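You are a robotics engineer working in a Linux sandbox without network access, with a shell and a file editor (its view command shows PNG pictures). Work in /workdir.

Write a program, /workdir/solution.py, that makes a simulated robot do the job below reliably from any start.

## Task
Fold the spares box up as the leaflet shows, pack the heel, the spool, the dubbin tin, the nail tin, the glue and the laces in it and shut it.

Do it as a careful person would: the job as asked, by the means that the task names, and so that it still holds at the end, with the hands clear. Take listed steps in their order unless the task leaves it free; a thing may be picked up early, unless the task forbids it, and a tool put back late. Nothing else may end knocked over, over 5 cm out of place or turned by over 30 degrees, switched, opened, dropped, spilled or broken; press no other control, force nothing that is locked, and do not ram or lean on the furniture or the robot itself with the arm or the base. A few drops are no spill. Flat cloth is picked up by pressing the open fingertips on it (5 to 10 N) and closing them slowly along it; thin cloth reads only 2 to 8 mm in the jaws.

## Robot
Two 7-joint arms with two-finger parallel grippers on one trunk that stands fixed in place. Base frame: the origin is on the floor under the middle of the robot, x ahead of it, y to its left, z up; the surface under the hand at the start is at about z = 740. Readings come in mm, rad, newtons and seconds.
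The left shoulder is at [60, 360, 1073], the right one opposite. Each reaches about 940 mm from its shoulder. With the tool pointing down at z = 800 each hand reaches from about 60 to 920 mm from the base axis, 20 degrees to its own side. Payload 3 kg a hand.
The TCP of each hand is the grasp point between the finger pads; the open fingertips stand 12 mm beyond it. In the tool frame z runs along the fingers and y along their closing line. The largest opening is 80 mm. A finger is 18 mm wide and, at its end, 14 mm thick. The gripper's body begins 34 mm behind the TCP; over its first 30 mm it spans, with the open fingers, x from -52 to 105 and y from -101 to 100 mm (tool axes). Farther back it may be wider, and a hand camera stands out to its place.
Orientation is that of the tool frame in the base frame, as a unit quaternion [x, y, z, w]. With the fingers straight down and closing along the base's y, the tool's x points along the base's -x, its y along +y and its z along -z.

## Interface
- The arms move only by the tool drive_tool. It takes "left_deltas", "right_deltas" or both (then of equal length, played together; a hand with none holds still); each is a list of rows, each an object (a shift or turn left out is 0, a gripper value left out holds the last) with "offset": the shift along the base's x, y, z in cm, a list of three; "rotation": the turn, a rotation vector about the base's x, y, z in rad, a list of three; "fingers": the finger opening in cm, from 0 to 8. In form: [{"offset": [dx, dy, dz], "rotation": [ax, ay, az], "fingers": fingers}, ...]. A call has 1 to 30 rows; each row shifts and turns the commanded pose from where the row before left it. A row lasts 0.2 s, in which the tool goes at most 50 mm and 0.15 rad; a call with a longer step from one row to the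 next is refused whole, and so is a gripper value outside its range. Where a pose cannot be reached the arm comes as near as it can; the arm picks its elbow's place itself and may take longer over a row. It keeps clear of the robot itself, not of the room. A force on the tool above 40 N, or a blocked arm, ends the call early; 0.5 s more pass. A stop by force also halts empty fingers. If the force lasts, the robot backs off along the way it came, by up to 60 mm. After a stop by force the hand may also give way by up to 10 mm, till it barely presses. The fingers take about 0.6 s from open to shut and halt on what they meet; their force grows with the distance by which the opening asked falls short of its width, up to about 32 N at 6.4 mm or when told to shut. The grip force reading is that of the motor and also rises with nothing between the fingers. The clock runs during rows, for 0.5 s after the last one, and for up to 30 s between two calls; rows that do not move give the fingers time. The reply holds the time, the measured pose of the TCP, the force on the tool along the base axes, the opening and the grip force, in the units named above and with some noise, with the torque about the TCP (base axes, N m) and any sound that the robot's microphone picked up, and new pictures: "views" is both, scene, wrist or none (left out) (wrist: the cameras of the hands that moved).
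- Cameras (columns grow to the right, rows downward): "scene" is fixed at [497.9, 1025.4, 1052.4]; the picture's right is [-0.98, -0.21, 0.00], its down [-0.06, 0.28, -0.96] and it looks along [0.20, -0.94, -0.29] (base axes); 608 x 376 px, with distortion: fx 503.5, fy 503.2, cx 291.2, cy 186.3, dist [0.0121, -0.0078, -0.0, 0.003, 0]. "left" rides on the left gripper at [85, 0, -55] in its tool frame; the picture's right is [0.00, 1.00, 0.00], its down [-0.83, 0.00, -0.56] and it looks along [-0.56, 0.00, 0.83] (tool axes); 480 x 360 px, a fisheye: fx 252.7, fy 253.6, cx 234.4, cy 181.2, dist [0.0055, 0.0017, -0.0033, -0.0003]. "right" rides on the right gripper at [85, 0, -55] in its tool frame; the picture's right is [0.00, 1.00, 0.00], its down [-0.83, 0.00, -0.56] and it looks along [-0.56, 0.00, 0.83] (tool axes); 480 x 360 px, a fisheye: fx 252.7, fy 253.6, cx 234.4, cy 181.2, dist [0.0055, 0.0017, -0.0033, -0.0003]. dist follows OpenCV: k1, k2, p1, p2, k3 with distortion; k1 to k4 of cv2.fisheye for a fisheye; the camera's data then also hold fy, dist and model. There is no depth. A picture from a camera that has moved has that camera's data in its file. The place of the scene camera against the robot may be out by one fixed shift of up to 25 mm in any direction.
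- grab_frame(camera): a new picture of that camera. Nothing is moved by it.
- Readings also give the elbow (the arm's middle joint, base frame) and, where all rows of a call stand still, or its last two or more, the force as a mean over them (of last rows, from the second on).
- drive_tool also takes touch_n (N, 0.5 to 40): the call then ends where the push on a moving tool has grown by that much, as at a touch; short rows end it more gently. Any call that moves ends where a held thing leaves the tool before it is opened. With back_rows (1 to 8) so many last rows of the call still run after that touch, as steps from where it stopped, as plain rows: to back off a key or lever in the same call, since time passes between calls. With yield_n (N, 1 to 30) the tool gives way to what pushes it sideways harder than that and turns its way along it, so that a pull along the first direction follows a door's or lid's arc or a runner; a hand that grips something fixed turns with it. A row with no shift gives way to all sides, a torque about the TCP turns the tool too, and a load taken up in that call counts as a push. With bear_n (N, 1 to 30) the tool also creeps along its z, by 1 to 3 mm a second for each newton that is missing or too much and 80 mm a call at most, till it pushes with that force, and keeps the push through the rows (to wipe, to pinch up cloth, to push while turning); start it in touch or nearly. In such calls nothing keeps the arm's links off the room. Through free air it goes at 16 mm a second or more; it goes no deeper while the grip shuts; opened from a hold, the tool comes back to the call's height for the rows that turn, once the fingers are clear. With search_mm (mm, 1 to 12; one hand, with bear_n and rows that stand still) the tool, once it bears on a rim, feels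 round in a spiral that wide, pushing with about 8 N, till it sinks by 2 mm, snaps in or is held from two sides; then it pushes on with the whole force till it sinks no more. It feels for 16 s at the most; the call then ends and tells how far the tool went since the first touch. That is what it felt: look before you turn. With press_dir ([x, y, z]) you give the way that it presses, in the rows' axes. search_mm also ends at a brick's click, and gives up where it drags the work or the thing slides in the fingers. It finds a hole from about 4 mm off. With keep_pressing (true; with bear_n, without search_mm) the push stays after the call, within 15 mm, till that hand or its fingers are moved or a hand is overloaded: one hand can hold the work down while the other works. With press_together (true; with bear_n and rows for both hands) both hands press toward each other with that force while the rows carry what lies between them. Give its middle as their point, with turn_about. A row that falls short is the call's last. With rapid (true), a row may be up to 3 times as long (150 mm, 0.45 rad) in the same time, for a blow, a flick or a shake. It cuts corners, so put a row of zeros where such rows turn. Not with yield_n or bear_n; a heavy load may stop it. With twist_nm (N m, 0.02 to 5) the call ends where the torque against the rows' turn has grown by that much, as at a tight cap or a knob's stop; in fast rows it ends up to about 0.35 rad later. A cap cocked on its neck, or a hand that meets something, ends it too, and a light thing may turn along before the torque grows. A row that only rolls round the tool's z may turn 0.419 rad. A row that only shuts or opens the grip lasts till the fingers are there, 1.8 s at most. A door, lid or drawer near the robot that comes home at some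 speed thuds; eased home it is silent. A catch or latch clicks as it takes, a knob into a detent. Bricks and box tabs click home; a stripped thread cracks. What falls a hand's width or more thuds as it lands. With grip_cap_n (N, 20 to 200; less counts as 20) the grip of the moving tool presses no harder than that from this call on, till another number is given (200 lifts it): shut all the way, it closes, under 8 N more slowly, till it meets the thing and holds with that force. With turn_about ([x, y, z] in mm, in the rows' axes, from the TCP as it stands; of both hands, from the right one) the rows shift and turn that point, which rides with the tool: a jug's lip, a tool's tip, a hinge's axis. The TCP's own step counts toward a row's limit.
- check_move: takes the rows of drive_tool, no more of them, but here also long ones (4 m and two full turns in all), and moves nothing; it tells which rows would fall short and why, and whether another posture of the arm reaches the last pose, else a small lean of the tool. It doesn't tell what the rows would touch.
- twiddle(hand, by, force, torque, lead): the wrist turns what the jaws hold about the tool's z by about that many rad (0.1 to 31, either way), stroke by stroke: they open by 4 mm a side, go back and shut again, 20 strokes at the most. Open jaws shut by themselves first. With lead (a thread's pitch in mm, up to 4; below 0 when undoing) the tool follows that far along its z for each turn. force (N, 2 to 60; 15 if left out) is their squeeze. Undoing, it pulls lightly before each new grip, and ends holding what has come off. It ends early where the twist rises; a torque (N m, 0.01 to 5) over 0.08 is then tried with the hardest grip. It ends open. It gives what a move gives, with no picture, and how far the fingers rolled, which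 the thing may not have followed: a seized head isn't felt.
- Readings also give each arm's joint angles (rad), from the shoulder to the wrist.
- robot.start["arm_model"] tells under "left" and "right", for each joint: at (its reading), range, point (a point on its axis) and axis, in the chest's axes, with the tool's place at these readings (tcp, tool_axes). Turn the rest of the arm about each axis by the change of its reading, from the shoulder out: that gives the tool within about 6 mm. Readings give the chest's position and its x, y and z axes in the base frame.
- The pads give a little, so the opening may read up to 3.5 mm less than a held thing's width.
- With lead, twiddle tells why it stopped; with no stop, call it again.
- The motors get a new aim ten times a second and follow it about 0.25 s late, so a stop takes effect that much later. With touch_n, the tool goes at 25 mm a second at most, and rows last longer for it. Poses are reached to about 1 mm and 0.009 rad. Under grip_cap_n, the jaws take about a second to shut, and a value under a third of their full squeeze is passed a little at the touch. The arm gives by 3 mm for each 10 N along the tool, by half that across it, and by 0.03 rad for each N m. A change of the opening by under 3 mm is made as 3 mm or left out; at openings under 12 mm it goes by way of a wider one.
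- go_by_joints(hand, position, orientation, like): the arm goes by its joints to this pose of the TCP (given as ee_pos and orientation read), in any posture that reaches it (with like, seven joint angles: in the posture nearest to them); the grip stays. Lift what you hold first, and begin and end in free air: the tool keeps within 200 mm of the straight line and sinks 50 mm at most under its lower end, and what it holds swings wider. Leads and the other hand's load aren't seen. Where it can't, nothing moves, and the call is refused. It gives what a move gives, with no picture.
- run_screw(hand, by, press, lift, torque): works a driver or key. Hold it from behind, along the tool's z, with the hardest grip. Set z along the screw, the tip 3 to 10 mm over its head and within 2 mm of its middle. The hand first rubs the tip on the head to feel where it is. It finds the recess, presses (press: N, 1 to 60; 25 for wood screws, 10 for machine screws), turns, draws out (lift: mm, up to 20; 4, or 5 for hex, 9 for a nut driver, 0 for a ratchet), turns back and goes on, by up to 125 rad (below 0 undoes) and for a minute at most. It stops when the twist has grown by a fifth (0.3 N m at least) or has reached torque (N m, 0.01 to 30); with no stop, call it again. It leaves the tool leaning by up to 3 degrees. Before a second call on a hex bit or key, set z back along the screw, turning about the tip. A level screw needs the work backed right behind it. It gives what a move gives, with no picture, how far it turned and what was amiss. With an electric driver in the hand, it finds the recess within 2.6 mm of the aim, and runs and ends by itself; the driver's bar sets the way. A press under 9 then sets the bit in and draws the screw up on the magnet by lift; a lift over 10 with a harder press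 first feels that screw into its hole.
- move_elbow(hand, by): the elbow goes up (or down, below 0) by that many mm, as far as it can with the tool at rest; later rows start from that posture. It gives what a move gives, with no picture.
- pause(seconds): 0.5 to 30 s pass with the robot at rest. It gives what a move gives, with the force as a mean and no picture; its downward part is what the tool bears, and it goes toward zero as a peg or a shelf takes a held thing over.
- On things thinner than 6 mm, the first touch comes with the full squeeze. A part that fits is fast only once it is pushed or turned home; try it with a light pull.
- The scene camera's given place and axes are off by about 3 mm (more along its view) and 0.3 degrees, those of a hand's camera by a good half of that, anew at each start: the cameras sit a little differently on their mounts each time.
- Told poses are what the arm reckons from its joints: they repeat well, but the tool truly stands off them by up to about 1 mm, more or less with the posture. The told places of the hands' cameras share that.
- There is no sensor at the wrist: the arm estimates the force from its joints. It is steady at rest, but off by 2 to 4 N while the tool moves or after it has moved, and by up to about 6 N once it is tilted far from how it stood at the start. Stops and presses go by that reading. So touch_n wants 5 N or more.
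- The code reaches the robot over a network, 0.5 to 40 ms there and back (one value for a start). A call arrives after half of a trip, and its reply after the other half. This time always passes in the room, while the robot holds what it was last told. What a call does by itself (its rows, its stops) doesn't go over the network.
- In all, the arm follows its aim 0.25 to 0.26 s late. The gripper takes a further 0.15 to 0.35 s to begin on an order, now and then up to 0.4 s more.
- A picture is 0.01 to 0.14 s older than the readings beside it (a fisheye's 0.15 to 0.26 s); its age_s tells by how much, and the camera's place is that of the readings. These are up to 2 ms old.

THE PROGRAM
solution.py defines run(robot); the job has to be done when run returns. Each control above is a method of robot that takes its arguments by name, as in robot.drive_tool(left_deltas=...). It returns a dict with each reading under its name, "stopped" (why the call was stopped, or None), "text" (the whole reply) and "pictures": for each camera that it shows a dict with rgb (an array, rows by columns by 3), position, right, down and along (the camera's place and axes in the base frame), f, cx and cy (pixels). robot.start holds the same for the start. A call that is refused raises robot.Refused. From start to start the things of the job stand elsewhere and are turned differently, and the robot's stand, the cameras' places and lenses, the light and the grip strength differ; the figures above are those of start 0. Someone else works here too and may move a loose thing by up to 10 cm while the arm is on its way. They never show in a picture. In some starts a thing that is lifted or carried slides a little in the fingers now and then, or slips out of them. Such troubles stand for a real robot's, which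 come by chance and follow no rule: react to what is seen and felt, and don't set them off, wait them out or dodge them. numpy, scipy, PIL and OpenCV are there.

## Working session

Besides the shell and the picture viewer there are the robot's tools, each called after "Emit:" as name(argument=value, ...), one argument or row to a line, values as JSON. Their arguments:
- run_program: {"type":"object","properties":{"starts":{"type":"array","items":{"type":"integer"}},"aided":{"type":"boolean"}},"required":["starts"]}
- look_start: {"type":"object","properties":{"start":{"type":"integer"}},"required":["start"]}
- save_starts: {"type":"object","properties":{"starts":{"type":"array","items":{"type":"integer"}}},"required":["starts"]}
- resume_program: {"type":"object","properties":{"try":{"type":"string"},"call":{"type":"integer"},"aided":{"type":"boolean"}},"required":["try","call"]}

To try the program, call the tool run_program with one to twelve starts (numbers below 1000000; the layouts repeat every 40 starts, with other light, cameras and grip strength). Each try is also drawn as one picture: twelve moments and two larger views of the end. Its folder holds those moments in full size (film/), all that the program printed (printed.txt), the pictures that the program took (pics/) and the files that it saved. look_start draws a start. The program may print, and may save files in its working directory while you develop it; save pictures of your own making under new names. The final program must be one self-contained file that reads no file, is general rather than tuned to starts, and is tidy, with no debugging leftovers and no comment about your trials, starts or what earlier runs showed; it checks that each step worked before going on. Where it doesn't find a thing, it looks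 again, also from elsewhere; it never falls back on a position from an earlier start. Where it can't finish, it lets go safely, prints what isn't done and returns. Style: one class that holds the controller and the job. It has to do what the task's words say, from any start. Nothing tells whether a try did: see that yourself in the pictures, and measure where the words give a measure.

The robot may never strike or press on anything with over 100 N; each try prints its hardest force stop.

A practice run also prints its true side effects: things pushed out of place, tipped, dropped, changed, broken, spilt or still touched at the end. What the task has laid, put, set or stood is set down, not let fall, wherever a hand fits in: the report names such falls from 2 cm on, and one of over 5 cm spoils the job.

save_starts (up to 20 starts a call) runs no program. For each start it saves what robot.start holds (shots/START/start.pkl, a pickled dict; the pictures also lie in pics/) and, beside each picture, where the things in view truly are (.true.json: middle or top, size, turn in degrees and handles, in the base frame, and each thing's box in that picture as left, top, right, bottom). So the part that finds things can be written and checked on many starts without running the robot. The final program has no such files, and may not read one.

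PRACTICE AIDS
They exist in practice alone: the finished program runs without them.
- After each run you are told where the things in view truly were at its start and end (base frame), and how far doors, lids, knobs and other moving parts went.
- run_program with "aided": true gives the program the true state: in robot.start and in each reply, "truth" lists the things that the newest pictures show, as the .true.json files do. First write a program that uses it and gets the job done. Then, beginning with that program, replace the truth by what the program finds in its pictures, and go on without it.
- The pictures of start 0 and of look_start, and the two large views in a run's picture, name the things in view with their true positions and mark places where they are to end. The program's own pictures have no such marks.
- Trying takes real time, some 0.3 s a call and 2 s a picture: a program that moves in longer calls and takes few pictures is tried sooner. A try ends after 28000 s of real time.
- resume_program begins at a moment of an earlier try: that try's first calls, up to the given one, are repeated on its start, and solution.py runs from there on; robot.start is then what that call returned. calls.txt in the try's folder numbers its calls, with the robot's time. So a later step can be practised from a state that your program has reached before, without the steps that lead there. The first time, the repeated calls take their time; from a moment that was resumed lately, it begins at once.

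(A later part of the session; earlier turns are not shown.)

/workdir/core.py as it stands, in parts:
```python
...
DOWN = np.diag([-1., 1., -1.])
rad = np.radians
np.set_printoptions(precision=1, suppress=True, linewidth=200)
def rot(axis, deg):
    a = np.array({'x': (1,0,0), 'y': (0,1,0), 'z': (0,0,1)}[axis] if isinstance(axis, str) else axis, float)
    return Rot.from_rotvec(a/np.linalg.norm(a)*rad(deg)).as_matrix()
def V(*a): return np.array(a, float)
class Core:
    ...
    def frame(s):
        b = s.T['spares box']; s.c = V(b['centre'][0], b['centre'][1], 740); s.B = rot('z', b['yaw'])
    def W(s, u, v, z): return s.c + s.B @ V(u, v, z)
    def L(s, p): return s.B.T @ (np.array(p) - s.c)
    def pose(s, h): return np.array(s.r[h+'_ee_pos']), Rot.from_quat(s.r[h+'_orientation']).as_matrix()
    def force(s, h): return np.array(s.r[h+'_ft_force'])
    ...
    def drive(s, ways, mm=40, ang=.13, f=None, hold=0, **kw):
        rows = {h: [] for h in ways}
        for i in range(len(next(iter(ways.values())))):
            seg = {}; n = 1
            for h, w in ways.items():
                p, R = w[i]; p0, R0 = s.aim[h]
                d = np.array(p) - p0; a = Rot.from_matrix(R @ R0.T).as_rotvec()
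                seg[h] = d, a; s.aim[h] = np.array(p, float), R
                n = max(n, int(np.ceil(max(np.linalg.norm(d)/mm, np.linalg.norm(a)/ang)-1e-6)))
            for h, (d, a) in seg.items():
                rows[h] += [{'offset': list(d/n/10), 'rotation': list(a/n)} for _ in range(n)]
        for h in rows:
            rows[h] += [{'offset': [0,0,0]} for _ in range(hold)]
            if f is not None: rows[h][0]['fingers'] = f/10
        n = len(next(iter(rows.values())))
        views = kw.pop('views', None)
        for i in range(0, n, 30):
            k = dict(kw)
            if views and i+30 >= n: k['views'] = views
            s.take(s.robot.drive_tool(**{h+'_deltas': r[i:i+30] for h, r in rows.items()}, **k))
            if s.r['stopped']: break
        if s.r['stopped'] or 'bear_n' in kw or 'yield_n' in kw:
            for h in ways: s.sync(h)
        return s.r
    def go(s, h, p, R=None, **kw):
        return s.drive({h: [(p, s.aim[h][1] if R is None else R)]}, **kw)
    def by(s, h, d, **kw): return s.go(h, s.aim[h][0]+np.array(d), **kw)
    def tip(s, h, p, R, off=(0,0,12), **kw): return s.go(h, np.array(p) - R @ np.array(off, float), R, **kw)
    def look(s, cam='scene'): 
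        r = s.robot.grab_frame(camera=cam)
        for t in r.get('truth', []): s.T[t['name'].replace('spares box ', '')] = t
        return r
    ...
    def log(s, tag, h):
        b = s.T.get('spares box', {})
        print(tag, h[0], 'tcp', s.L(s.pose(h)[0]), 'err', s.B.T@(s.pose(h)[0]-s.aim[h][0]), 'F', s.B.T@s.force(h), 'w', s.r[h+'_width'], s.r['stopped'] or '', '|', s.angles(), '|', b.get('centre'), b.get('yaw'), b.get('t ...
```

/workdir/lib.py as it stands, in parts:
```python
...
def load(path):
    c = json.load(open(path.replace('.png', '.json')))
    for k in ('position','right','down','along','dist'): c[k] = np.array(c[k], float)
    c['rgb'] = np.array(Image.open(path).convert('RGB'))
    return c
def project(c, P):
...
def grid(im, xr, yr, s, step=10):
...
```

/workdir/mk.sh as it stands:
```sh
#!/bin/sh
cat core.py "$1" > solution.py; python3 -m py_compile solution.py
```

Emit:
run_program(
  starts=[25],
)

```text
start 25: the program ran to its end; ended at 77 s after 45 calls; force stops 0; side effects: none; picture: runs/004_start25/film.png
truly, at the start (base frame, mm): spares box middle [547.0, 175.0, 741.0], turned 4.0 degrees; heel middle [661.0, -84.0, 748.0], turned -75.0 degrees; spares box inside top [547.0, 176.0, 743.0], turned 4.0 degrees; spool middle [450.0, -274.0, 751.0], turned -110.0 degrees; dubbin tin middle [614.0, -225.0, 748.0], turned 166.0 degrees; nail tin middle [803.0, -208.0, 748.0], turned -138.0 degrees; glue middle [492.0, -135.0, 749.0], turned 87.0 degrees; laces middle [698.0, -216.0, 749.0], turned -7.0 degrees; spares box right side middle [685.0, 185.0, 741.0], turned to 0.0 degrees (shut 90.0, open 0.0); spares box right front ear middle [693.0, 73.0, 741.0], turned to -0.0 degrees (shut 90.0, open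 0.0); spares box front wall middle [555.0, 62.0, 741.0], turned to -0.0 degrees (shut 90.0, open 0.0); spares box wall top middle [558.0, 32.0, 741.0], turned to -0.0 degrees (shut 90.0, open 0.0); spares box inner wall middle [560.0, 3.0, 741.0], turned to -0.0 degrees (shut 90.0, open 0.0); spares box right back ear middle [676.0, 297.0, 741.0], turned to 0.0 degrees (shut 90.0, open 0.0); leaflet middle [904.0, 130.0, 873.0], turned -90.0 degrees; spares box back wall middle [538.0, 287.0, 741.0], turned to -0.0 degrees (shut 90.0, open 0.0)
truly, at the end (base frame, mm): spares box middle [547.0, 175.0, 741.0], turned 4.0 degrees; heel middle [661.0, -84.0, 748.0], turned -75.0 degrees; spares box inside top [547.0, 176.0, 743.0], turned 4.0 degrees; spool middle [450.0, -274.0, 751.0], turned -110.0 degrees; dubbin tin middle [614.0, -225.0, 748.0], turned 166.0 degrees; nail tin middle [803.0, -208.0, 748.0], turned -138.0 degrees; glue middle [492.0, -135.0, 749.0], turned 87.0 degrees; laces middle [698.0, -216.0, 749.0], turned -7.0 degrees; spares box front wall middle [555.0, 62.0, 741.0], turned to -0.0 degrees (shut 90.0, open 0.0); spares box wall top middle [558.0, 32.0, 741.0], turned to -0.0 degrees (shut 90.0, open 0.0); spares box inner wall middle [560.0, 3.0, 741.0], turned to -0.0 degrees (shut 90.0, open 0.0); spares box right front ear middle [693.0, 73.0, 741.0], turned to -0.0 degrees (shut 90.0, open 0.0); spares box left front ear middle [418.0, 52.0, 741.0], turned to -0.0 degrees (shut 90.0, open 0.0); spares box right side middle [685.0, 185.0, 741.0], turned to 0.0 degrees (shut 90.0, open 0.0); spares box left side middle [409.0, 164.0, 741.0], turned to 0.0 degrees (shut 90.0, open 0.0); spares box back wall middle [538.0, 287.0, 741.0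], turned to -0.0 degrees (shut 90.0, open 0.0)
truly, parts that move: spares box right side turns from 90 (shut) to 0 (open) degrees: 0 at the start, 0 to 0 on the way, 0 at the end; spares box right front ear turns from 90 (shut) to 0 (open) degrees: -0 at the start, -0 to -0 on the way, -0 at the end; spares box front wall turns from 90 (shut) to 0 (open) degrees: -0 at the start, -0 to -0 on the way, -0 at the end; spares box wall top turns from 90 (shut) to 0 (open) degrees: -0 at the start, -0 to -0 on the way, -0 at the end; spares box inner wall turns from 90 (shut) to 0 (open) degrees: -0 at the start, -0 to -0 on the way, -0 at the end; spares box right back ear turns from 90 (shut) to 0 (open) degrees: 0 at the start, 0 to 0 on the way, 0 at the end; spares box back wall turns from 90 (shut) to 0 (open) degrees: -0 at the start, -0 to -0 on the way, -0 at the end; spares box left front ear turns from 90 (shut) to 0 (open) degrees: -0 at the start, -0 to -0 on the way, -0 at the end
settle [-0.4  0.1 -0.2] [0.  0.2 0. ] 2.1
settle [-0.5  0.2 -0.1] [0.  0.1 0.3] 2.8
settle [-0.5  0.2 -0.1] [0.1 0.  0.4] 3.5
time_s: 8.5
left_ee_pos: [648.6, 135.8, 972.3]
left_orientation: [0.0, 1.0, 0.0, 0.0]
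left_ft_force: [-1.1, 0.4, -0.1]
left_wrist_torque: [0.07, -0.12, -0.02]
left_width: 80.0
left_gripper_force: 0.1
left_joint angles: [0.257, 0.347, 0.117, 1.868, -0.049, 0.93, 0.396]
left_elbow: [236.1, 304.0, 1342.1]
right_ee_pos: [600.0, -330.2, 752.8]
right_orientation: [0.001, 1.0, 0.001, 0.001]
right_ft_force: [1.5, -2.1, 0.0]
right_wrist_torque: [0.31, -0.03, -0.07]
right_width: 0.0
right_gripper_force: 25.5
right_joint angles: [0.044, 0.583, 0.01, 2.208, -0.01, 0.351, 0.063]
right_elbow: [302.3, -349.2, 1292.0]
right joints allow a turn about the tool's z of: [2.793, -4.363]
chest position: [0.0, -0.1, 1073.0]
chest axes: [[1.0, 0.0, 0.0], [0.0, 1.0, 0.0], [0.0, 0.0, 1.0]]
stopped in row 13 (right hand): the force on the tool changed by as much as was asked; the commanded pose now lies on the row
x 0 tip [ 0.  -0.2  0.8] df [ 0.5 -2.  -1.7] f0 [ 1.  -0.1  1.7] e0 [-0.4  0.1 -0.3] after [-0.3  0.  -0.3] [-0.4 -1.7  0.9]
x 5 tip [-0.3  0.3  1.5] df [0.2 1.7 0.3] f0 [ 0.2 -0.5  0.5] e0 [0.2 0.5 0.2] after [-0.1  0.1 -0.6] [ 1.  -2.2  0.5]
x 10 tip [0.6 0.  2.5] df [-1.5 -0.9  1.7] f0 [ 1.2  0.6 -0.3] e0 [ 0.  -0.2 -0.1] after [-0.3 -0.1 -0.4] [ 1.7 -1.  -0.2]
x 20 tip [0.2 0.2 4.4] df [ 0.3 -0.7  0.2] f0 [-0.6 -1.4  0.7] e0 [ 0.4 -0.1  0.4] after [-0.2 -0.3  0.2] [0.6 0.1 0.4]
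x -20 tip [0.2 0.5 5. ] df [1.9 1.4 0.2] f0 [-1.  -0.3  0.6] e0 [ 0.2 -0.  -0.5] after [ 0.1 -0.5  0.4] [0.4 0.2 0.2]
y 5 tip [0.  0.4 1.4] df [0.1 0.9 0.8] f0 [ 1.1 -0.4  0.9] e0 [-0.3  0.2 -0.1] after [-0.4 -0.2  0.3] [ 0.4 -1.5  1.7]
y 10 tip [-0.   0.6  2.3] df [-0.3 -1.5 -0.3] f0 [-0.7 -0.6  0.5] e0 [ 0.2  0.6 -0.3] after [ 0.1  0.2 -0.6] [0.7 1.4 0.9]
y 20 tip [ 0.  -0.3  3.7] df [-1.3  0.3  1.7] f0 [ 1.2 -1.5  0.4] e0 [ 0.3 -0.5  0.3] after [-0.1 -0.2 -0.2] [ 1.2 -1.4  0. ]
y 30 tip [ 0.1 -0.3  5. ] df [-0.4  0.1  0.1] f0 [-1.4 -1.4  0.3] e0 [ 0.5 -0.1  0.2] after [ 0.   0.2 -0.2] [-0.8 -0.2 -0.4]
y 45 tip [ 0.4 -0.2  6.7] df [ 0.3 -1.7  0.6] f0 [-1.2 -2.   1.4] e0 [ 0.4 -0.3  0.6] after [-0.2 -0.1 -0.5] [-1.4 -2.1  1.2]
y -10 tip [ 0.1 -0.2  2.2] df [ 0.6 -0.7  0.5] f0 [ 1.3  0.8 -0.3] e0 [ 0.7 -0.8  0.8] after [ 0.  -0.2 -0.7] [-0.1 -0.8 -0.8]
y -20 tip [ 0.2 -0.   3.6] df [0.1 0.2 0.4] f0 [0.6 1.  1. ] e0 [0.6 0.2 1. ] after [-0.1  0.  -0.1] [1.8 0.  0. ]
```

```bash
cd /workdir; d=$(ls -d runs/* | tail -1); echo $d; cat $d/printed.txt | cut -c1-220; ls $d/pics
```

```text
runs/004_start25
settle [-0.4  0.1 -0.2] [0.  0.2 0. ] 2.1
settle [-0.5  0.2 -0.1] [0.  0.1 0.3] 2.8
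settle [-0.5  0.2 -0.1] [0.1 0.  0.4] 3.5
time_s: 8.5
left_ee_pos: [648.6, 135.8, 972.3]
left_orientation: [0.0, 1.0, 0.0, 0.0]
left_ft_force: [-1.1, 0.4, -0.1]
left_wrist_torque: [0.07, -0.12, -0.02]
left_width: 80.0
left_gripper_force: 0.1
left_joint angles: [0.257, 0.347, 0.117, 1.868, -0.049, 0.93, 0.396]
left_elbow: [236.1, 304.0, 1342.1]
right_ee_pos: [600.0, -330.2, 752.8]
right_orientation: [0.001, 1.0, 0.001, 0.001]
right_ft_force: [1.5, -2.1, 0.0]
right_wrist_torque: [0.31, -0.03, -0.07]
right_width: 0.0
right_gripper_force: 25.5
right_joint angles: [0.044, 0.583, 0.01, 2.208, -0.01, 0.351, 0.063]
right_elbow: [302.3, -349.2, 1292.0]
right joints allow a turn about the tool's z of: [2.793, -4.363]
chest position: [0.0, -0.1, 1073.0]
chest axes: [[1.0, 0.0, 0.0], [0.0, 1.0, 0.0], [0.0, 0.0, 1.0]]
stopped in row 13 (right hand): the force on the tool changed by as much as was asked; the commanded pose now lies on the row
x 0 tip [ 0.  -0.2  0.8] df [ 0.5 -2.  -1.7] f0 [ 1.  -0.1  1.7] e0 [-0.4  0.1 -0.3] after [-0.3  0.  -0.3] [-0.4 -1.7  0.9]
x 5 tip [-0.3  0.3  1.5] df [0.2 1.7 0.3] f0 [ 0.2 -0.5  0.5] e0 [0.2 0.5 0.2] after [-0.1  0.1 -0.6] [ 1.  -2.2  0.5]
x 10 tip [0.6 0.  2.5] df [-1.5 -0.9  1.7] f0 [ 1.2  0.6 -0.3] e0 [ 0.  -0.2 -0.1] after [-0.3 -0.1 -0.4] [ 1.7 -1.  -0.2]
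x 20 tip [0.2 0.2 4.4] df [ 0.3 -0.7  0.2] f0 [-0.6 -1.4  0.7] e0 [ 0.4 -0.1  0.4] after [-0.2 -0.3  0.2] [0.6 0.1 0.4]
x -20 tip [0.2 0.5 5. ] df [1.9 1.4 0.2] f0 [-1.  -0.3  0.6] e0 [ 0.2 -0.  -0.5] after [ 0.1 -0.5  0.4] [0.4 0.2 0.2]
y 5 tip [0.  0.4 1.4] df [0.1 0.9 0.8] f0 [ 1.1 -0.4  0.9] e0 [-0.3  0.2 -0.1] after [-0.4 -0.2  0.3] [ 0.4 -1.5  1.7]
y 10 tip [-0.   0.6  2.3] df [-0.3 -1.5 -0.3] f0 [-0.7 -0.6  0.5] e0 [ 0.2  0.6 -0.3] after [ 0.1  0.2 -0.6] [0.7 1.4 0.9]
y 20 tip [ 0.  -0.3  3.7] df [-1.3  0.3  1.7] f0 [ 1.2 -1.5  0.4] e0 [ 0.3 -0.5  0.3] after [-0.1 -0.2 -0.2] [ 1.2 -1.4  0. ]
y 30 tip [ 0.1 -0.3  5. ] df [-0.4  0.1  0.1] f0 [-1.4 -1.4  0.3] e0 [ 0.5 -0.1  0.2] after [ 0.   0.2 -0.2] [-0.8 -0.2 -0.4]
y 45 tip [ 0.4 -0.2  6.7] df [ 0.3 -1.7  0.6] f0 [-1.2 -2.   1.4] e0 [ 0.4 -0.3  0.6] after [-0.2 -0.1 -0.5] [-1.4 -2.1  1.2]
y -10 tip [ 0.1 -0.2  2.2] df [ 0.6 -0.7  0.5] f0 [ 1.3  0.8 -0.3] e0 [ 0.7 -0.8  0.8] after [ 0.  -0.2 -0.7] [-0.1 -0.8 -0.8]
y -20 tip [ 0.2 -0.   3.6] df [0.1 0.2 0.4] f0 [0.6 1.  1. ] e0 [0.6 0.2 1. ] after [-0.1  0.  -0.1] [1.8 0.  0. ]
000_left.json
000_left.png
000_right.json
000_right.png
000_scene.json
000_scene.png
055_right.json
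055_right.png
058_right.json
058_right.png
```

```bash
cd /workdir; python3 -c "
from lib import *
M=Image.new('RGB',(960*2,720))
for i,n in enumerate(['055','058']): M.paste(Image.open(f'runs/004_start25/pics/{n}_right.png').resize((960,720),Image.LANCZOS),(i*960,0))
M.resize((1600,600)).save('v/a.png')
"; ls -la --time-style=full-iso runs/004_start25 | head
```

```text
total 1352
drwxr-xr-x 4 agent agent    4096 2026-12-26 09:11:56.643675993 +0000 .
drwxr-xr-x 4 agent agent    4096 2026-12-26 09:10:18.795671866 +0000 ..
-rw-r--r-- 1 agent agent     929 1970-01-01 00:00:00.000000000 +0000 calls.txt
drwxr-xr-x 2 agent agent    4096 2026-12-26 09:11:56.635675993 +0000 film
-rw-r--r-- 1 agent agent 1350445 1970-01-01 00:00:00.000000000 +0000 film.png
drwxr-xr-x 2 agent agent    4096 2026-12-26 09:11:48.003801446 +0000 pics
-rw-r--r-- 1 agent agent    2494 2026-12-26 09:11:34.845889685 +0000 printed.txt
-rw-r--r-- 1 agent agent    4511 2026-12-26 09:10:18.800731043 +0000 solution.py
```

View /workdir/v/a.png

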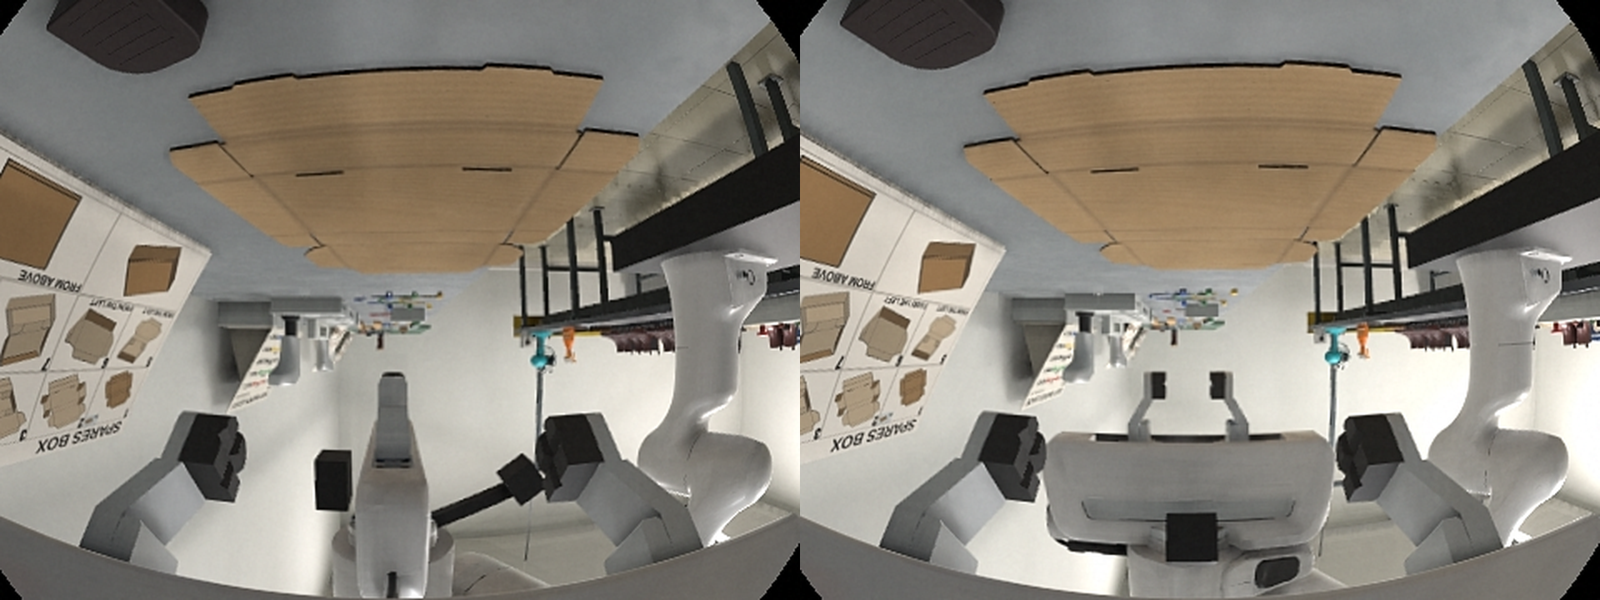

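```bash
cd /workdir; python3 -c "
from lib import *
S=4
out=[]
for n in ['055','058']:
    c=load(f'runs/004_start25/pics/{n}_right.png')
    xr=(-125,125); yr=(-15,150)
    xs=np.arange(xr[0],xr[1],1/S);ys=np.arange(yr[1],yr[0],-1/S);X,Y=np.meshgrid(xs,ys)
    P=np.stack([560+X,100+0*X,900+Y],-1)
    uv=project(c,P).astype(np.float32)
    out.append(grid(cv2.remap(c['rgb'],uv[...,0],uv[...,1],cv2.INTER_CUBIC),xr,yr,S))
Image.fromarray(np.hstack(out)).resize((1700,561)).save('v/a.png'); print(c['position'])
"
```

```text
[ 559.1 -185.6  869.3]
```

View /workdir/v/a.png

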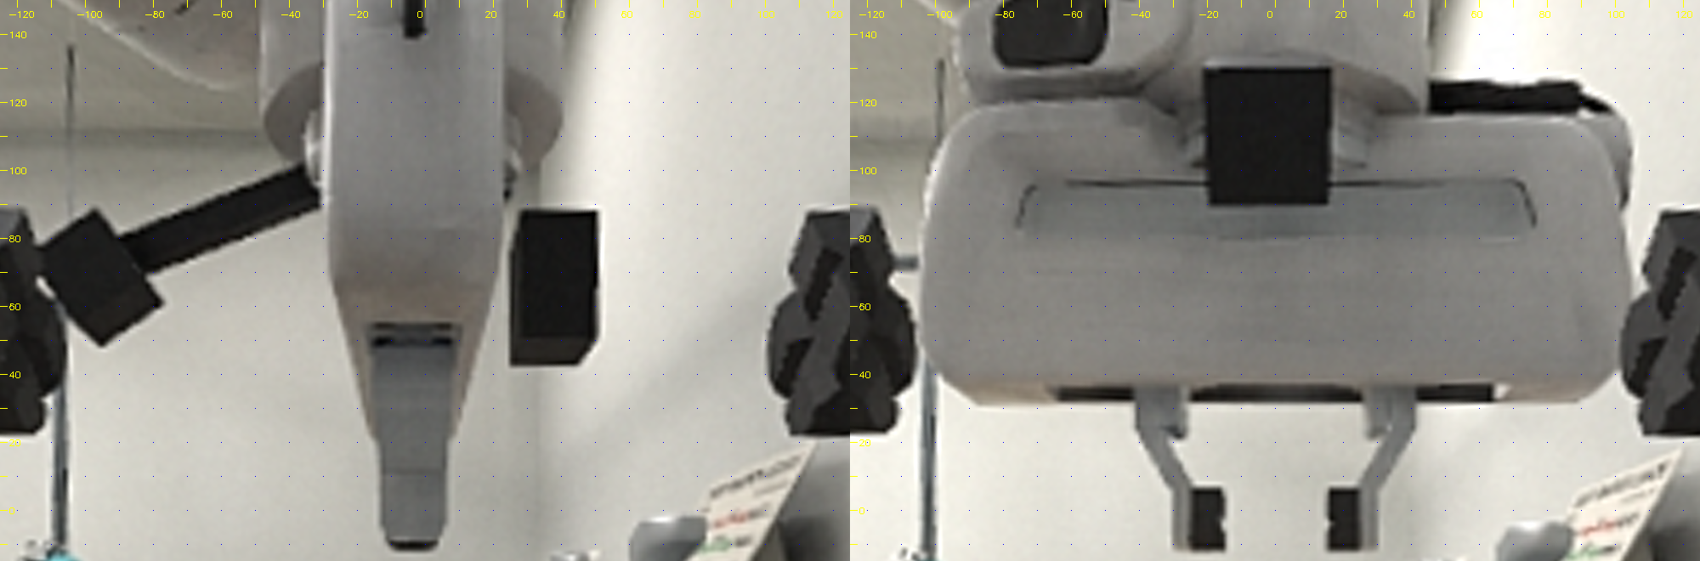

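```bash
cd /workdir
python3 - <<'EOF'
s=open('/workdir/core.py').read()
s=s.replace("np.set_printoptions(","LOG = open('log.txt', 'w')\ndef print(*a): LOG.write(' '.join(str(x) for x in a)+'\\n'); LOG.flush()\nnp.set_printoptions(")
s=s.replace("s.r['stopped'] or ''","(s.r['stopped'] or '')[:40]")
open('/workdir/core.py','w').write(s)
EOF
cat > last.sh <<'EOF'
#!/bin/sh
d=$(ls -d runs/* | tail -${1:-1}); for x in $d; do echo $x; cat $x/log.txt | cut -c1-${2:-230}; done
EOF
chmod +x last.sh
cat > e2.py <<'EOF'
def run(robot):
    s = Core(robot); s.frame(); h = 'left'
    Rr = s.B @ DOWN
    s.tip('right', s.W(40, -60, 20), Rr, f=0)
    s.go(h, s.W(-60, 200, 250), s.B @ DOWN, views='both')
    s.by('right', (0,0,-25), touch_n=5, mm=3)
    s.by('right', (0,0,0), bear_n=15, keep_pressing=True, hold=4); s.log('hold', 'right'); print(s.r['text'][-300:])
    R = s.B @ rot('z', 90) @ DOWN   # tool x along -v
    u = -150
    s.tip(h, s.W(u, 143+8.5+4, 25), R, f=0, views='wrist')
    s.by(h, (0,0,-30), touch_n=5, mm=2); s.log('down', h)
    z0 = s.L(s.pose(h)[0])[2]-12
    s.by(h, (0,0,.3), hold=2); s.log('free', h)
    for k in range(7):
        s.by(h, s.B@V(0,-1,0), hold=2); s.log('push', h)
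        if (s.B.T@s.force(h))[1] > 6: break
    v0 = s.L(s.aim[h][0])[1]; zz = s.L(s.aim[h][0])[2]
    def at(a): return s.W(u, v0-59.5*(1-np.cos(rad(a))), zz+59.5*np.sin(rad(a)))
    for a in (3, 6, 10, 15, 20, 30, 40, 50, 60):
        s.go(h, at(a), mm=3, hold=2); s.log(f'arc{a}', h)
        if a in (10, 40): s.look('scene'); s.look('left')
    s.by(h, s.B@V(0,30,0), mm=5, hold=2); s.log('off', h)
    s.look('left'); s.log('off', h)
EOF
./mk.sh e2.py
```

```text
(no output)
```

Emit:
run_program(
  starts=[25],
  aided=true,
)

```text
start 25: the program ran to its end; ended at 39 s after 31 calls; force stops 0; side effects: none; picture: runs/005_start25/film.png
truly, at the start (base frame, mm): spares box middle [547.0, 175.0, 741.0], turned 4.0 degrees; heel middle [661.0, -84.0, 748.0], turned -75.0 degrees; spares box inside top [547.0, 176.0, 743.0], turned 4.0 degrees; spool middle [450.0, -274.0, 751.0], turned -110.0 degrees; dubbin tin middle [614.0, -225.0, 748.0], turned 166.0 degrees; nail tin middle [803.0, -208.0, 748.0], turned -138.0 degrees; glue middle [492.0, -135.0, 749.0], turned 87.0 degrees; laces middle [698.0, -216.0, 749.0], turned -7.0 degrees; spares box right side middle [685.0, 185.0, 741.0], turned to 0.0 degrees (shut 90.0, open 0.0); spares box right front ear middle [693.0, 73.0, 741.0], turned to -0.0 degrees (shut 90.0, open 0.0); spares box front wall middle [555.0, 62.0, 741.0], turned to -0.0 degrees (shut 90.0, open 0.0); spares box wall top middle [558.0, 32.0, 741.0], turned to -0.0 degrees (shut 90.0, open 0.0); spares box inner wall middle [560.0, 3.0, 741.0], turned to -0.0 degrees (shut 90.0, open 0.0); spares box right back ear middle [676.0, 297.0, 741.0], turned to 0.0 degrees (shut 90.0, open 0.0); leaflet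 middle [904.0, 130.0, 873.0], turned -90.0 degrees; spares box back wall middle [538.0, 287.0, 741.0], turned to -0.0 degrees (shut 90.0, open 0.0)
truly, at the end (base frame, mm): spares box middle [547.0, 175.0, 741.0], turned 4.0 degrees; heel middle [661.0, -84.0, 748.0], turned -75.0 degrees; spares box inside top [547.0, 176.0, 743.0], turned 4.0 degrees; spool middle [450.0, -274.0, 751.0], turned -110.0 degrees; dubbin tin middle [614.0, -225.0, 748.0], turned 166.0 degrees; nail tin middle [803.0, -208.0, 748.0], turned -138.0 degrees; glue middle [492.0, -135.0, 749.0], turned 87.0 degrees; laces middle [698.0, -216.0, 749.0], turned -7.0 degrees; spares box inner wall middle [560.0, 3.0, 741.0], turned to -0.0 degrees (shut 90.0, open 0.0); spares box wall top middle [558.0, 32.0, 741.0], turned to -0.0 degrees (shut 90.0, open 0.0); spares box front wall middle [555.0, 62.0, 741.0], turned to -0.0 degrees (shut 90.0, open 0.0); spares box right front ear middle [693.0, 73.0, 741.0], turned to -0.0 degrees (shut 90.0, open 0.0); spares box right side middle [685.0, 185.0, 741.0], turned to 0.0 degrees (shut 90.0, open 0.0); spares box left front ear middle [418.0, 52.0, 741.0], turned to -0.0 degrees (shut 90.0, open 0.0); spares box back wall middle [538.0, 287.0, 741.0], turned to -0.0 degrees (shut 90.0, open 0.0); spares box right back ear middle [676.0, 297.0, 741.0], turned to 0.0 degrees (shut 90.0, open 0.0)
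truly, parts that move: spares box right side turns from 90 (shut) to 0 (open) degrees: 0 at the start, 0 to 0 on the way, 0 at the end; spares box right front ear turns from 90 (shut) to 0 (open) degrees: -0 at the start, -0 to -0 on the way, -0 at the end; spares box front wall turns from 90 (shut) to 0 (open) degrees: -0 at the start, -0 to -0 on the way, -0 at the end; spares box wall top turns from 90 (shut) to 0 (open) degrees: -0 at the start, -0 to -0 on the way, -0 at the end; spares box inner wall turns from 90 (shut) to 0 (open) degrees: -0 at the start, -0 to -0 on the way, -0 at the end; spares box right back ear turns from 90 (shut) to 0 (open) degrees: 0 at the start, 0 to 0 on the way, 0 at the end; spares box back wall turns from 90 (shut) to 0 (open) degrees: -0 at the start, -0 to -0 on the way, -0 at the end; spares box left front ear turns from 90 (shut) to 0 (open) degrees: -0 at the start, -0 to -0 on the way, -0 at the end
```

```bash
cd /workdir; ./last.sh
```

```text
runs/005_start25
hold r tcp [  32.4 -161.1   48.4] err [0. 0. 0.] F [ 1.2 -0.9 -0.2] w 0.0  | BW=-0 FW=-0 IW=-0 LFE=-0 LS=0 RBE=0 RFE=-0 RS=0 WT=-0 | [547.0, 175.0, 741.0] 4.0 0 
0
right_gripper_force: 24.8
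right_joint angles: [0.464, 0.724, 0.161, 1.794, -0.176, 0.637, 0.672]
right_elbow: [296.0, -227.2, 1256.0]
right joints allow a turn about the tool's z of: [1.396, -2.094]
chest position: [0.0, -0.1, 1073.0]
chest axes: [[1.0, 0.0, 0.0], [0.0, 1.0, 0.0], [0.0, 0.0, 1.0]]
down l tcp [ 58.3 -63.9 126.2] err [0. 0. 0.] F [3.2 0.7 2.6] w 0.0 stopped in row 8 (left hand): the force  | BW=-0 FW=-0 IW=-0 LFE=-0 LS=0 RBE=0 RFE=-0 RS=0 WT=-0 | [547.0, 175.0, 741.0] 4.0 0 
free l tcp [ 57.9 -63.9 126.3] err [-0.4  0.  -0.2] F [ 3.9 -0.1  2.2] w 0.0  | BW=-0 FW=-0 IW=-0 LFE=-0 LS=0 RBE=0 RFE=-0 RS=0 WT=-0 | [547.0, 175.0, 741.0] 4.0 0 
push l tcp [ 57.9 -64.2 126.5] err [-0.4  0.7  0. ] F [4.1 0.5 2. ] w 0.0  | BW=-0 FW=-0 IW=-0 LFE=-0 LS=0 RBE=0 RFE=-0 RS=0 WT=-0 | [547.0, 175.0, 741.0] 4.0 0 
push l tcp [ 58.2 -65.  126.2] err [-0.1  0.9 -0.3] F [3.7 1.6 2.4] w 0.0  | BW=-0 FW=-0 IW=-0 LFE=-0 LS=0 RBE=0 RFE=-0 RS=0 WT=-0 | [547.0, 175.0, 741.0] 4.0 0 
push l tcp [ 58.6 -65.5 126.6] err [0.3 1.4 0.1] F [3.1 2.6 1.7] w 0.0  | BW=-0 FW=-0 IW=-0 LFE=-0 LS=0 RBE=0 RFE=-0 RS=0 WT=-0 | [547.0, 175.0, 741.0] 4.0 0 
push l tcp [ 58.7 -65.6 126.6] err [0.4 2.4 0.1] F [3.  2.7 1.7] w 0.0  | BW=-0 FW=-0 IW=-0 LFE=-0 LS=0 RBE=0 RFE=-0 RS=0 WT=-0 | [547.0, 175.0, 741.0] 4.0 0 
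push l tcp [ 58.7 -65.6 126.6] err [0.4 3.4 0.1] F [3.1 2.7 1.6] w 0.0  | BW=-0 FW=-0 IW=-0 LFE=-0 LS=0 RBE=0 RFE=-0 RS=0 WT=-0 | [547.0, 175.0, 741.0] 4.0 0 
push l tcp [ 58.7 -65.6 126.6] err [0.4 4.4 0.1] F [3.2 2.6 1.7] w 0.0  | BW=-0 FW=-0 IW=-0 LFE=-0 LS=0 RBE=0 RFE=-0 RS=0 WT=-0 | [547.0, 175.0, 741.0] 4.0 0 
push l tcp [ 58.7 -65.6 126.6] err [0.4 5.4 0.1] F [3.1 2.7 1.5] w 0.0  | BW=-0 FW=-0 IW=-0 LFE=-0 LS=0 RBE=0 RFE=-0 RS=0 WT=-0 | [547.0, 175.0, 741.0] 4.0 0 
arc3 l tcp [ 52.5 -65.2 126.6] err [202.5   5.8  -3. ] F [9.  6.8 0.9] w 0.0  | BW=-0 FW=-0 IW=-0 LFE=-0 LS=0 RBE=0 RFE=-0 RS=0 WT=-0 | [547.0, 175.0, 741.0] 4.0 0 
arc6 l tcp [ 52.  -64.6 128.8] err [202.    6.7  -3.9] F [10.   7.  -1.4] w 0.0  | BW=-0 FW=-0 IW=-0 LFE=-0 LS=0 RBE=0 RFE=-0 RS=0 WT=-0 | [547.0, 175.0, 741.0] 4.0 0 
arc10 l tcp [ 52.  -64.8 129.6] err [202.    7.   -7.2] F [ 9.5  7.5 -1.7] w 0.0  | BW=-0 FW=-0 IW=-0 LFE=-0 LS=0 RBE=0 RFE=-0 RS=0 WT=-0 | [547.0, 175.0, 741.0] 4.0 0 
arc15 l tcp [ 52.1 -64.8 129.6] err [202.1   8.2 -12.3] F [ 9.5  7.4 -1.8] w 0.0  | BW=-0 FW=-0 IW=-0 LFE=-0 LS=0 RBE=0 RFE=-0 RS=0 WT=-0 | [547.0, 175.0, 741.0] 4.0 0 
arc20 l tcp [ 52.1 -64.8 129.6] err [202.1   9.7 -17.3] F [ 9.4  7.3 -1.7] w 0.0  | BW=-0 FW=-0 IW=-0 LFE=-0 LS=0 RBE=0 RFE=-0 RS=0 WT=-0 | [547.0, 175.0, 741.0] 4.0 0 
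arc30 l tcp [ 52.1 -64.8 129.6] err [202.1  14.1 -26.6] F [ 9.5  7.5 -1.6] w 0.0  | BW=-0 FW=-0 IW=-0 LFE=-0 LS=0 RBE=0 RFE=-0 RS=0 WT=-0 | [547.0, 175.0, 741.0] 4.0 0 
arc40 l tcp [ 52.1 -64.8 129.6] err [202.1  20.  -35.1] F [ 9.5  7.4 -1.6] w 0.0  | BW=-0 FW=-0 IW=-0 LFE=-0 LS=0 RBE=0 RFE=-0 RS=0 WT=-0 | [547.0, 175.0, 741.0] 4.0 0 
arc50 l tcp [ 52.1 -64.8 129.6] err [202.1  27.4 -42.5] F [ 9.5  7.4 -1.7] w 0.0  | BW=-0 FW=-0 IW=-0 LFE=-0 LS=0 RBE=0 RFE=-0 RS=0 WT=-0 | [547.0, 175.0, 741.0] 4.0 0 
arc60 l tcp [ 52.1 -64.8 129.6] err [202.1  35.9 -48.4] F [ 9.6  7.2 -1.7] w 0.0  | BW=-0 FW=-0 IW=-0 LFE=-0 LS=0 RBE=0 RFE=-0 RS=0 WT=-0 | [547.0, 175.0, 741.0] 4.0 0 
off l tcp [ 49.5 -37.9 130.5] err [199.5  32.7 -47.5] F [ 1.8  0.3 -1.9] w 0.0  | BW=-0 FW=-0 IW=-0 LFE=-0 LS=0 RBE=0 RFE=-0 RS=0 WT=-0 | [547.0, 175.0, 741.0] 4.0 0 
off l tcp [ 49.5 -37.9 130.5] err [199.5  32.7 -47.5] F [ 1.8  0.3 -1.9] w 0.0  | BW=-0 FW=-0 IW=-0 LFE=-0 LS=0 RBE=0 RFE=-0 RS=0 WT=-0 | [547.0, 175.0, 741.0] 4.0 0 
```

```bash
cd /workdir; python3 -c "
from PIL import Image
im=Image.open('runs/005_start25/film.png'); print(im.size); im.resize((im.width*2//3,im.height*2//3)).save('v/a.png')
print(Image.open(sorted(__import__('glob').glob('runs/005_start25/film/*'))[0]).size)"; head -8 runs/005_start25/calls.txt
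```

```text
(1280, 1000)
(640, 400)
1 3.3 s drive_tool
2 4.0 s drive_tool
3 7.1 s drive_tool
4 8.6 s drive_tool
5 10.4 s drive_tool
6 13.1 s drive_tool
7 14.2 s drive_tool
8 15.3 s drive_tool
```

View /workdir/v/a.png

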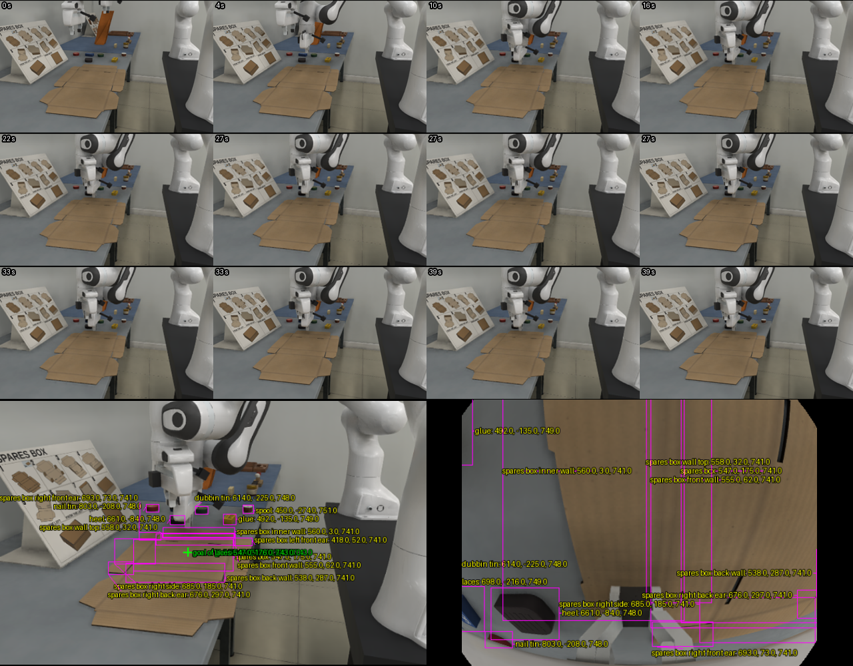

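```bash
cd /workdir; python3 - <<'EOF'
s=open('core.py').read()
s=s.replace("            if s.r['stopped']: break","            if s.r['stopped']:\n                if 'as was asked' not in s.r['stopped']: print('  STOP', s.r['stopped'])\n                break")
open('core.py','w').write(s)
s=open('e2.py').read()
s=s.replace("""    s.tip('right', s.W(40, -60, 20), Rr, f=0)
    s.go(h, s.W(-60, 200, 250), s.B @ DOWN, views='both')
""","""    s.go(h, s.W(-60, 200, 250), s.B @ DOWN, views='wrist')
    s.tip('right', s.W(40, -60, 20), Rr, f=0)
""").replace("; print(s.r['text'][-300:])","")
open('e2.py','w').write(s)
EOF
./mk.sh e2.py
```

```text
(no output)
```

Emit:
run_program(
  starts=[25],
  aided=true,
)

```text
start 25: the program ran to its end; ended at 40 s after 29 calls; force stops 0; side effects: spares box is still touched; picture: runs/006_start25/film.png
truly, at the start (base frame, mm): spares box middle [547.0, 175.0, 741.0], turned 4.0 degrees; heel middle [661.0, -84.0, 748.0], turned -75.0 degrees; spares box inside top [547.0, 176.0, 743.0], turned 4.0 degrees; spool middle [450.0, -274.0, 751.0], turned -110.0 degrees; dubbin tin middle [614.0, -225.0, 748.0], turned 166.0 degrees; nail tin middle [803.0, -208.0, 748.0], turned -138.0 degrees; glue middle [492.0, -135.0, 749.0], turned 87.0 degrees; laces middle [698.0, -216.0, 749.0], turned -7.0 degrees; spares box right side middle [685.0, 185.0, 741.0], turned to 0.0 degrees (shut 90.0, open 0.0); spares box right front ear middle [693.0, 73.0, 741.0], turned to -0.0 degrees (shut 90.0, open 0.0); spares box front wall middle [555.0, 62.0, 741.0], turned to -0.0 degrees (shut 90.0, open 0.0); spares box wall top middle [558.0, 32.0, 741.0], turned to -0.0 degrees (shut 90.0, open 0.0);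 spares box inner wall middle [560.0, 3.0, 741.0], turned to -0.0 degrees (shut 90.0, open 0.0); spares box right back ear middle [676.0, 297.0, 741.0], turned to 0.0 degrees (shut 90.0, open 0.0); leaflet middle [904.0, 130.0, 873.0], turned -90.0 degrees; spares box back wall middle [538.0, 287.0, 741.0], turned to -0.0 degrees (shut 90.0, open 0.0)
truly, at the end (base frame, mm): spares box middle [548.0, 175.0, 741.0], turned 5.0 degrees; heel middle [661.0, -84.0, 748.0], turned -75.0 degrees; spares box inside top [548.0, 176.0, 743.0], turned 5.0 degrees; nail tin middle [803.0, -208.0, 748.0], turned -138.0 degrees; laces middle [698.0, -216.0, 749.0], turned -7.0 degrees; spares box front wall middle [557.0, 62.0, 741.0], turned to 0.0 degrees (shut 90.0, open 0.0); spares box left back ear middle [401.0, 275.0, 742.0], turned to 1.2 degrees (shut 90.0, open 0.0); spares box wall top middle [560.0, 32.0, 742.0], turned to -0.0 degrees (shut 90.0, open 0.0); spares box left lid wing middle [401.0, 388.0, 742.0], turned to -0.0 degrees (shut 90.0, open 0.0); spares box right front ear middle [695.0, 74.0, 742.0], turned to 0.0 degrees (shut 90.0, open 0.0); spares box right side middle [685.0, 186.0, 741.0], turned to 0.0 degrees (shut 90.0, open 0.0); spares box inner wall middle [562.0, 3.0, 742.0], turned to -0.0 degrees (shut 90.0, open 0.0); spares box left side middle [410.0, 163.0, 742.0], turned to 0.0 degrees (shut 90.0, open 0.0); spares box back wall middle [538.0, 287.0, 741.0], turned to 0.0 degrees (shut 90.0, open 0.0); spares box lid middle [529.0, 395.0, 742.0], turned to -0.0 degrees (shut 90.0, open 0.0); spares box right back ear middle [676.0, 298.0, 742.0], turned to 0.0 degrees (shut 90.0, open 0.0)
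truly, parts that move: spares box right side turns from 90 (shut) to 0 (open) degrees: 0 at the start, 0 to 0 on the way, 0 at the end; spares box right front ear turns from 90 (shut) to 0 (open) degrees: -0 at the start, -0 to -0 on the way, 0 at the end; spares box front wall turns from 90 (shut) to 0 (open) degrees: -0 at the start, -0 to -0 on the way, 0 at the end; spares box wall top turns from 90 (shut) to 0 (open) degrees: -0 at the start, -0 to -0 on the way, -0 at the end; spares box inner wall turns from 90 (shut) to 0 (open) degrees: -0 at the start, -0 to -0 on the way, -0 at the end; spares box right back ear turns from 90 (shut) to 0 (open) degrees: 0 at the start, 0 to 0 on the way, 0 at the end; spares box back wall turns from 90 (shut) to 0 (open) degrees: -0 at the start, -0 to -0 on the way, 0 at the end; spares box lid turns from 90 (shut) to 0 (open) degrees: 0 at the start, 0 to 0 on the way, -0 at the end
```

```bash
cd /workdir; ./last.sh
```

```text
runs/006_start25
hold r tcp [ 40.6 -59.3  15.7] err [0. 0. 0.] F [-1.6 -3.  13.6] w 0.0  | BW=0 FW=0 IW=-0 LBE=0 LFE=0 LLW=0 LS=0 Ld=0 LFl=0 RBE=0 RFE=0 RLW=0 RS=0 WT=-0 | [547.0, 175.0, 741.0] 4.0 0 
down l tcp [-151.3  154.8   12.6] err [0. 0. 0.] F [0.5 0.1 0.2] w 0.0 stopped in row 14 (left hand): the force | BW=0 FW=0 IW=-0 LBE=0 LFE=0 LLW=-0 LS=0 Ld=0 LFl=0 RBE=0 RFE=0 RLW=0 RS=0 WT=-0 | [547.0, 175.0, 741.0] 4.0 0 
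free l tcp [-151.1  154.8   12.7] err [ 0.2 -0.  -0.2] F [0.6 0.2 0.1] w 0.0  | BW=0 FW=0 IW=-0 LBE=0 LFE=0 LLW=-0 LS=0 Ld=0 LFl=0 RBE=0 RFE=0 RLW=0 RS=0 WT=-0 | [547.0, 175.0, 741.0] 4.0 0 
push l tcp [-151.   153.8   12.6] err [ 0.2 -0.  -0.3] F [ 0.2  0.7 -0.1] w 0.0  | BW=0 FW=0 IW=-0 LBE=0 LFE=0 LLW=-0 LS=0 Ld=0 LFl=0 RBE=0 RFE=0 RLW=0 RS=0 WT=-0 | [547.0, 175.0, 741.0] 4.0 0 
push l tcp [-151.2  152.8   12.8] err [ 0.1 -0.  -0.1] F [ 1.   1.2 -0.9] w 0.0  | BW=0 FW=0 IW=-0 LBE=0 LFE=0 LLW=-0 LS=0 Ld=0 LFl=0 RBE=0 RFE=0 RLW=0 RS=0 WT=-0 | [547.0, 175.0, 741.0] 4.0 0 
push l tcp [-150.2  151.8   13.2] err [1.1 0.  0.3] F [ 0.7  1.6 -0.6] w 0.0  | BW=0 FW=0 IW=-0 LBE=0 LFE=0 LLW=-0 LS=0 Ld=0 LFl=0 RBE=0 RFE=0 RLW=0 RS=0 WT=-0 | [547.0, 175.0, 741.0] 4.0 0 
push l tcp [-150.5  151.1   12.9] err [0.7 0.2 0. ] F [ 1.4  0.5 -1.6] w 0.0  | BW=0 FW=0 IW=-0 LBE=0 LFE=0 LLW=-0 LS=0 Ld=0 LFl=0 RBE=0 RFE=0 RLW=0 RS=0 WT=-0 | [547.0, 175.0, 741.0] 4.0 0 
push l tcp [-150.7  150.7   13. ] err [0.6 0.8 0.1] F [ 1.2  2.8 -1.5] w 0.0  | BW=0 FW=0 IW=-0 LBE=0 LFE=0 LLW=-0 LS=0 Ld=0 LFl=0 RBE=0 RFE=0 RLW=0 RS=0 WT=-0 | [547.0, 175.0, 741.0] 4.0 0 
push l tcp [-151.   149.5   13. ] err [0.2 0.7 0.1] F [ 0.   4.9 -0.5] w 0.0  | BW=0 FW=0 IW=-0 LBE=0 LFE=0 LLW=-0 LS=0 Ld=0 LFl=0 RBE=0 RFE=0 RLW=0 RS=0 WT=-0 | [548.0, 175.0, 741.0] 5.0 0 
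push l tcp [-151.   149.4   13. ] err [0.2 1.6 0.1] F [-0.1  4.8 -0.6] w 0.0  | BW=0 FW=0 IW=-0 LBE=0 LFE=0 LLW=-0 LS=0 Ld=0 LFl=0 RBE=0 RFE=0 RLW=0 RS=0 WT=-0 | [548.0, 175.0, 741.0] 5.0 0 
arc3 l tcp [-150.2  148.9   15.2] err [-0.2  1.2 -0.8] F [-1.   5.6 -1.1] w 0.0  | BW=0 FW=0 IW=-0 LBE=2 LFE=0 LLW=-0 LS=0 Ld=0 LFl=0 RBE=0 RFE=0 RLW=0 RS=0 WT=-0 | [548.0, 175.0, 741.0] 5.0 0 
arc6 l tcp [-149.3  147.7   19. ] err [ 0.7  0.2 -0.1] F [ 1.2  1.4 -1.3] w 0.0  | BW=0 FW=0 IW=-0 LBE=1 LFE=0 LLW=-0 LS=0 Ld=0 LFl=0 RBE=0 RFE=0 RLW=0 RS=0 WT=-0 | [548.0, 174.0, 741.0] 5.0 0 
arc10 l tcp [-149.8  147.    23.8] err [0.2 0.1 0.6] F [ 2.1  1.9 -0.6] w 0.0  | BW=0 FW=0 IW=-0 LBE=1 LFE=0 LLW=-0 LS=0 Ld=0 LFl=0 RBE=0 RFE=0 RLW=0 RS=0 WT=-0 | [548.0, 175.0, 741.0] 5.0 0 
arc15 l tcp [-149.3  146.    28.3] err [0.7 0.2 0. ] F [ 0.2 -0.3 -2.1] w 0.0  | BW=0 FW=0 IW=-0 LBE=1 LFE=0 LLW=-0 LS=0 Ld=0 LFl=0 RBE=0 RFE=0 RLW=0 RS=0 WT=-0 | [548.0, 175.0, 741.0] 5.0 0 
arc20 l tcp [-149.4  144.5   33.5] err [0.6 0.2 0.2] F [-0.5  0.7 -1.7] w 0.0  | BW=0 FW=0 IW=-0 LBE=1 LFE=0 LLW=-0 LS=0 Ld=0 LFl=0 RBE=0 RFE=0 RLW=0 RS=0 WT=-0 | [548.0, 175.0, 741.0] 5.0 0 
arc30 l tcp [-149.5  139.9   42.1] err [ 0.5  0.  -0.5] F [ 0.8 -1.3 -0.8] w 0.0  | BW=0 FW=0 IW=-0 LBE=1 LFE=0 LLW=-0 LS=0 Ld=0 LFl=0 RBE=0 RFE=0 RLW=0 RS=0 WT=-0 | [548.0, 175.0, 741.0] 5.0 0 
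arc40 l tcp [-149.2  133.5   50.7] err [ 0.8 -0.4 -0.4] F [ 0.7 -0.1 -0.9] w 0.0  | BW=0 FW=0 IW=-0 LBE=1 LFE=0 LLW=-0 LS=0 Ld=0 LFl=0 RBE=0 RFE=0 RLW=0 RS=0 WT=-0 | [548.0, 175.0, 741.0] 5.0 0 
arc50 l tcp [-150.1  127.1   57.6] err [-0.1  0.5 -0.9] F [ 1.3 -0.3 -1.4] w 0.0  | BW=0 FW=0 IW=-0 LBE=1 LFE=0 LLW=-0 LS=0 Ld=0 LFl=0 RBE=0 RFE=0 RLW=0 RS=0 WT=-0 | [548.0, 175.0, 741.0] 5.0 0 
arc60 l tcp [-150.1  118.4   63.7] err [-0.1  0.3 -0.7] F [ 1.2  0.9 -0.5] w 0.0  | BW=0 FW=0 IW=-0 LBE=1 LFE=0 LLW=-0 LS=0 Ld=0 LFl=0 RBE=0 RFE=0 RLW=0 RS=0 WT=-0 | [548.0, 175.0, 741.0] 5.0 0 
off l tcp [-149.5  148.4   63.6] err [ 0.5  0.3 -0.8] F [-0.3 -2.3 -1.1] w 0.0  | BW=0 FW=0 IW=-0 LBE=1 LFE=0 LLW=-0 LS=0 Ld=0 LFl=0 RBE=0 RFE=0 RLW=0 RS=0 WT=-0 | [548.0, 175.0, 741.0] 5.0 0 
off l tcp [-149.5  148.4   63.6] err [ 0.5  0.3 -0.8] F [-0.3 -2.3 -1.1] w 0.0  | BW=0 FW=0 IW=-0 LBE=1 LFE=0 LLW=-0 LS=0 Ld=0 LFl=0 RBE=0 RFE=0 RLW=0 RS=0 WT=-0 | [548.0, 175.0, 741.0] 5.0 0 
```

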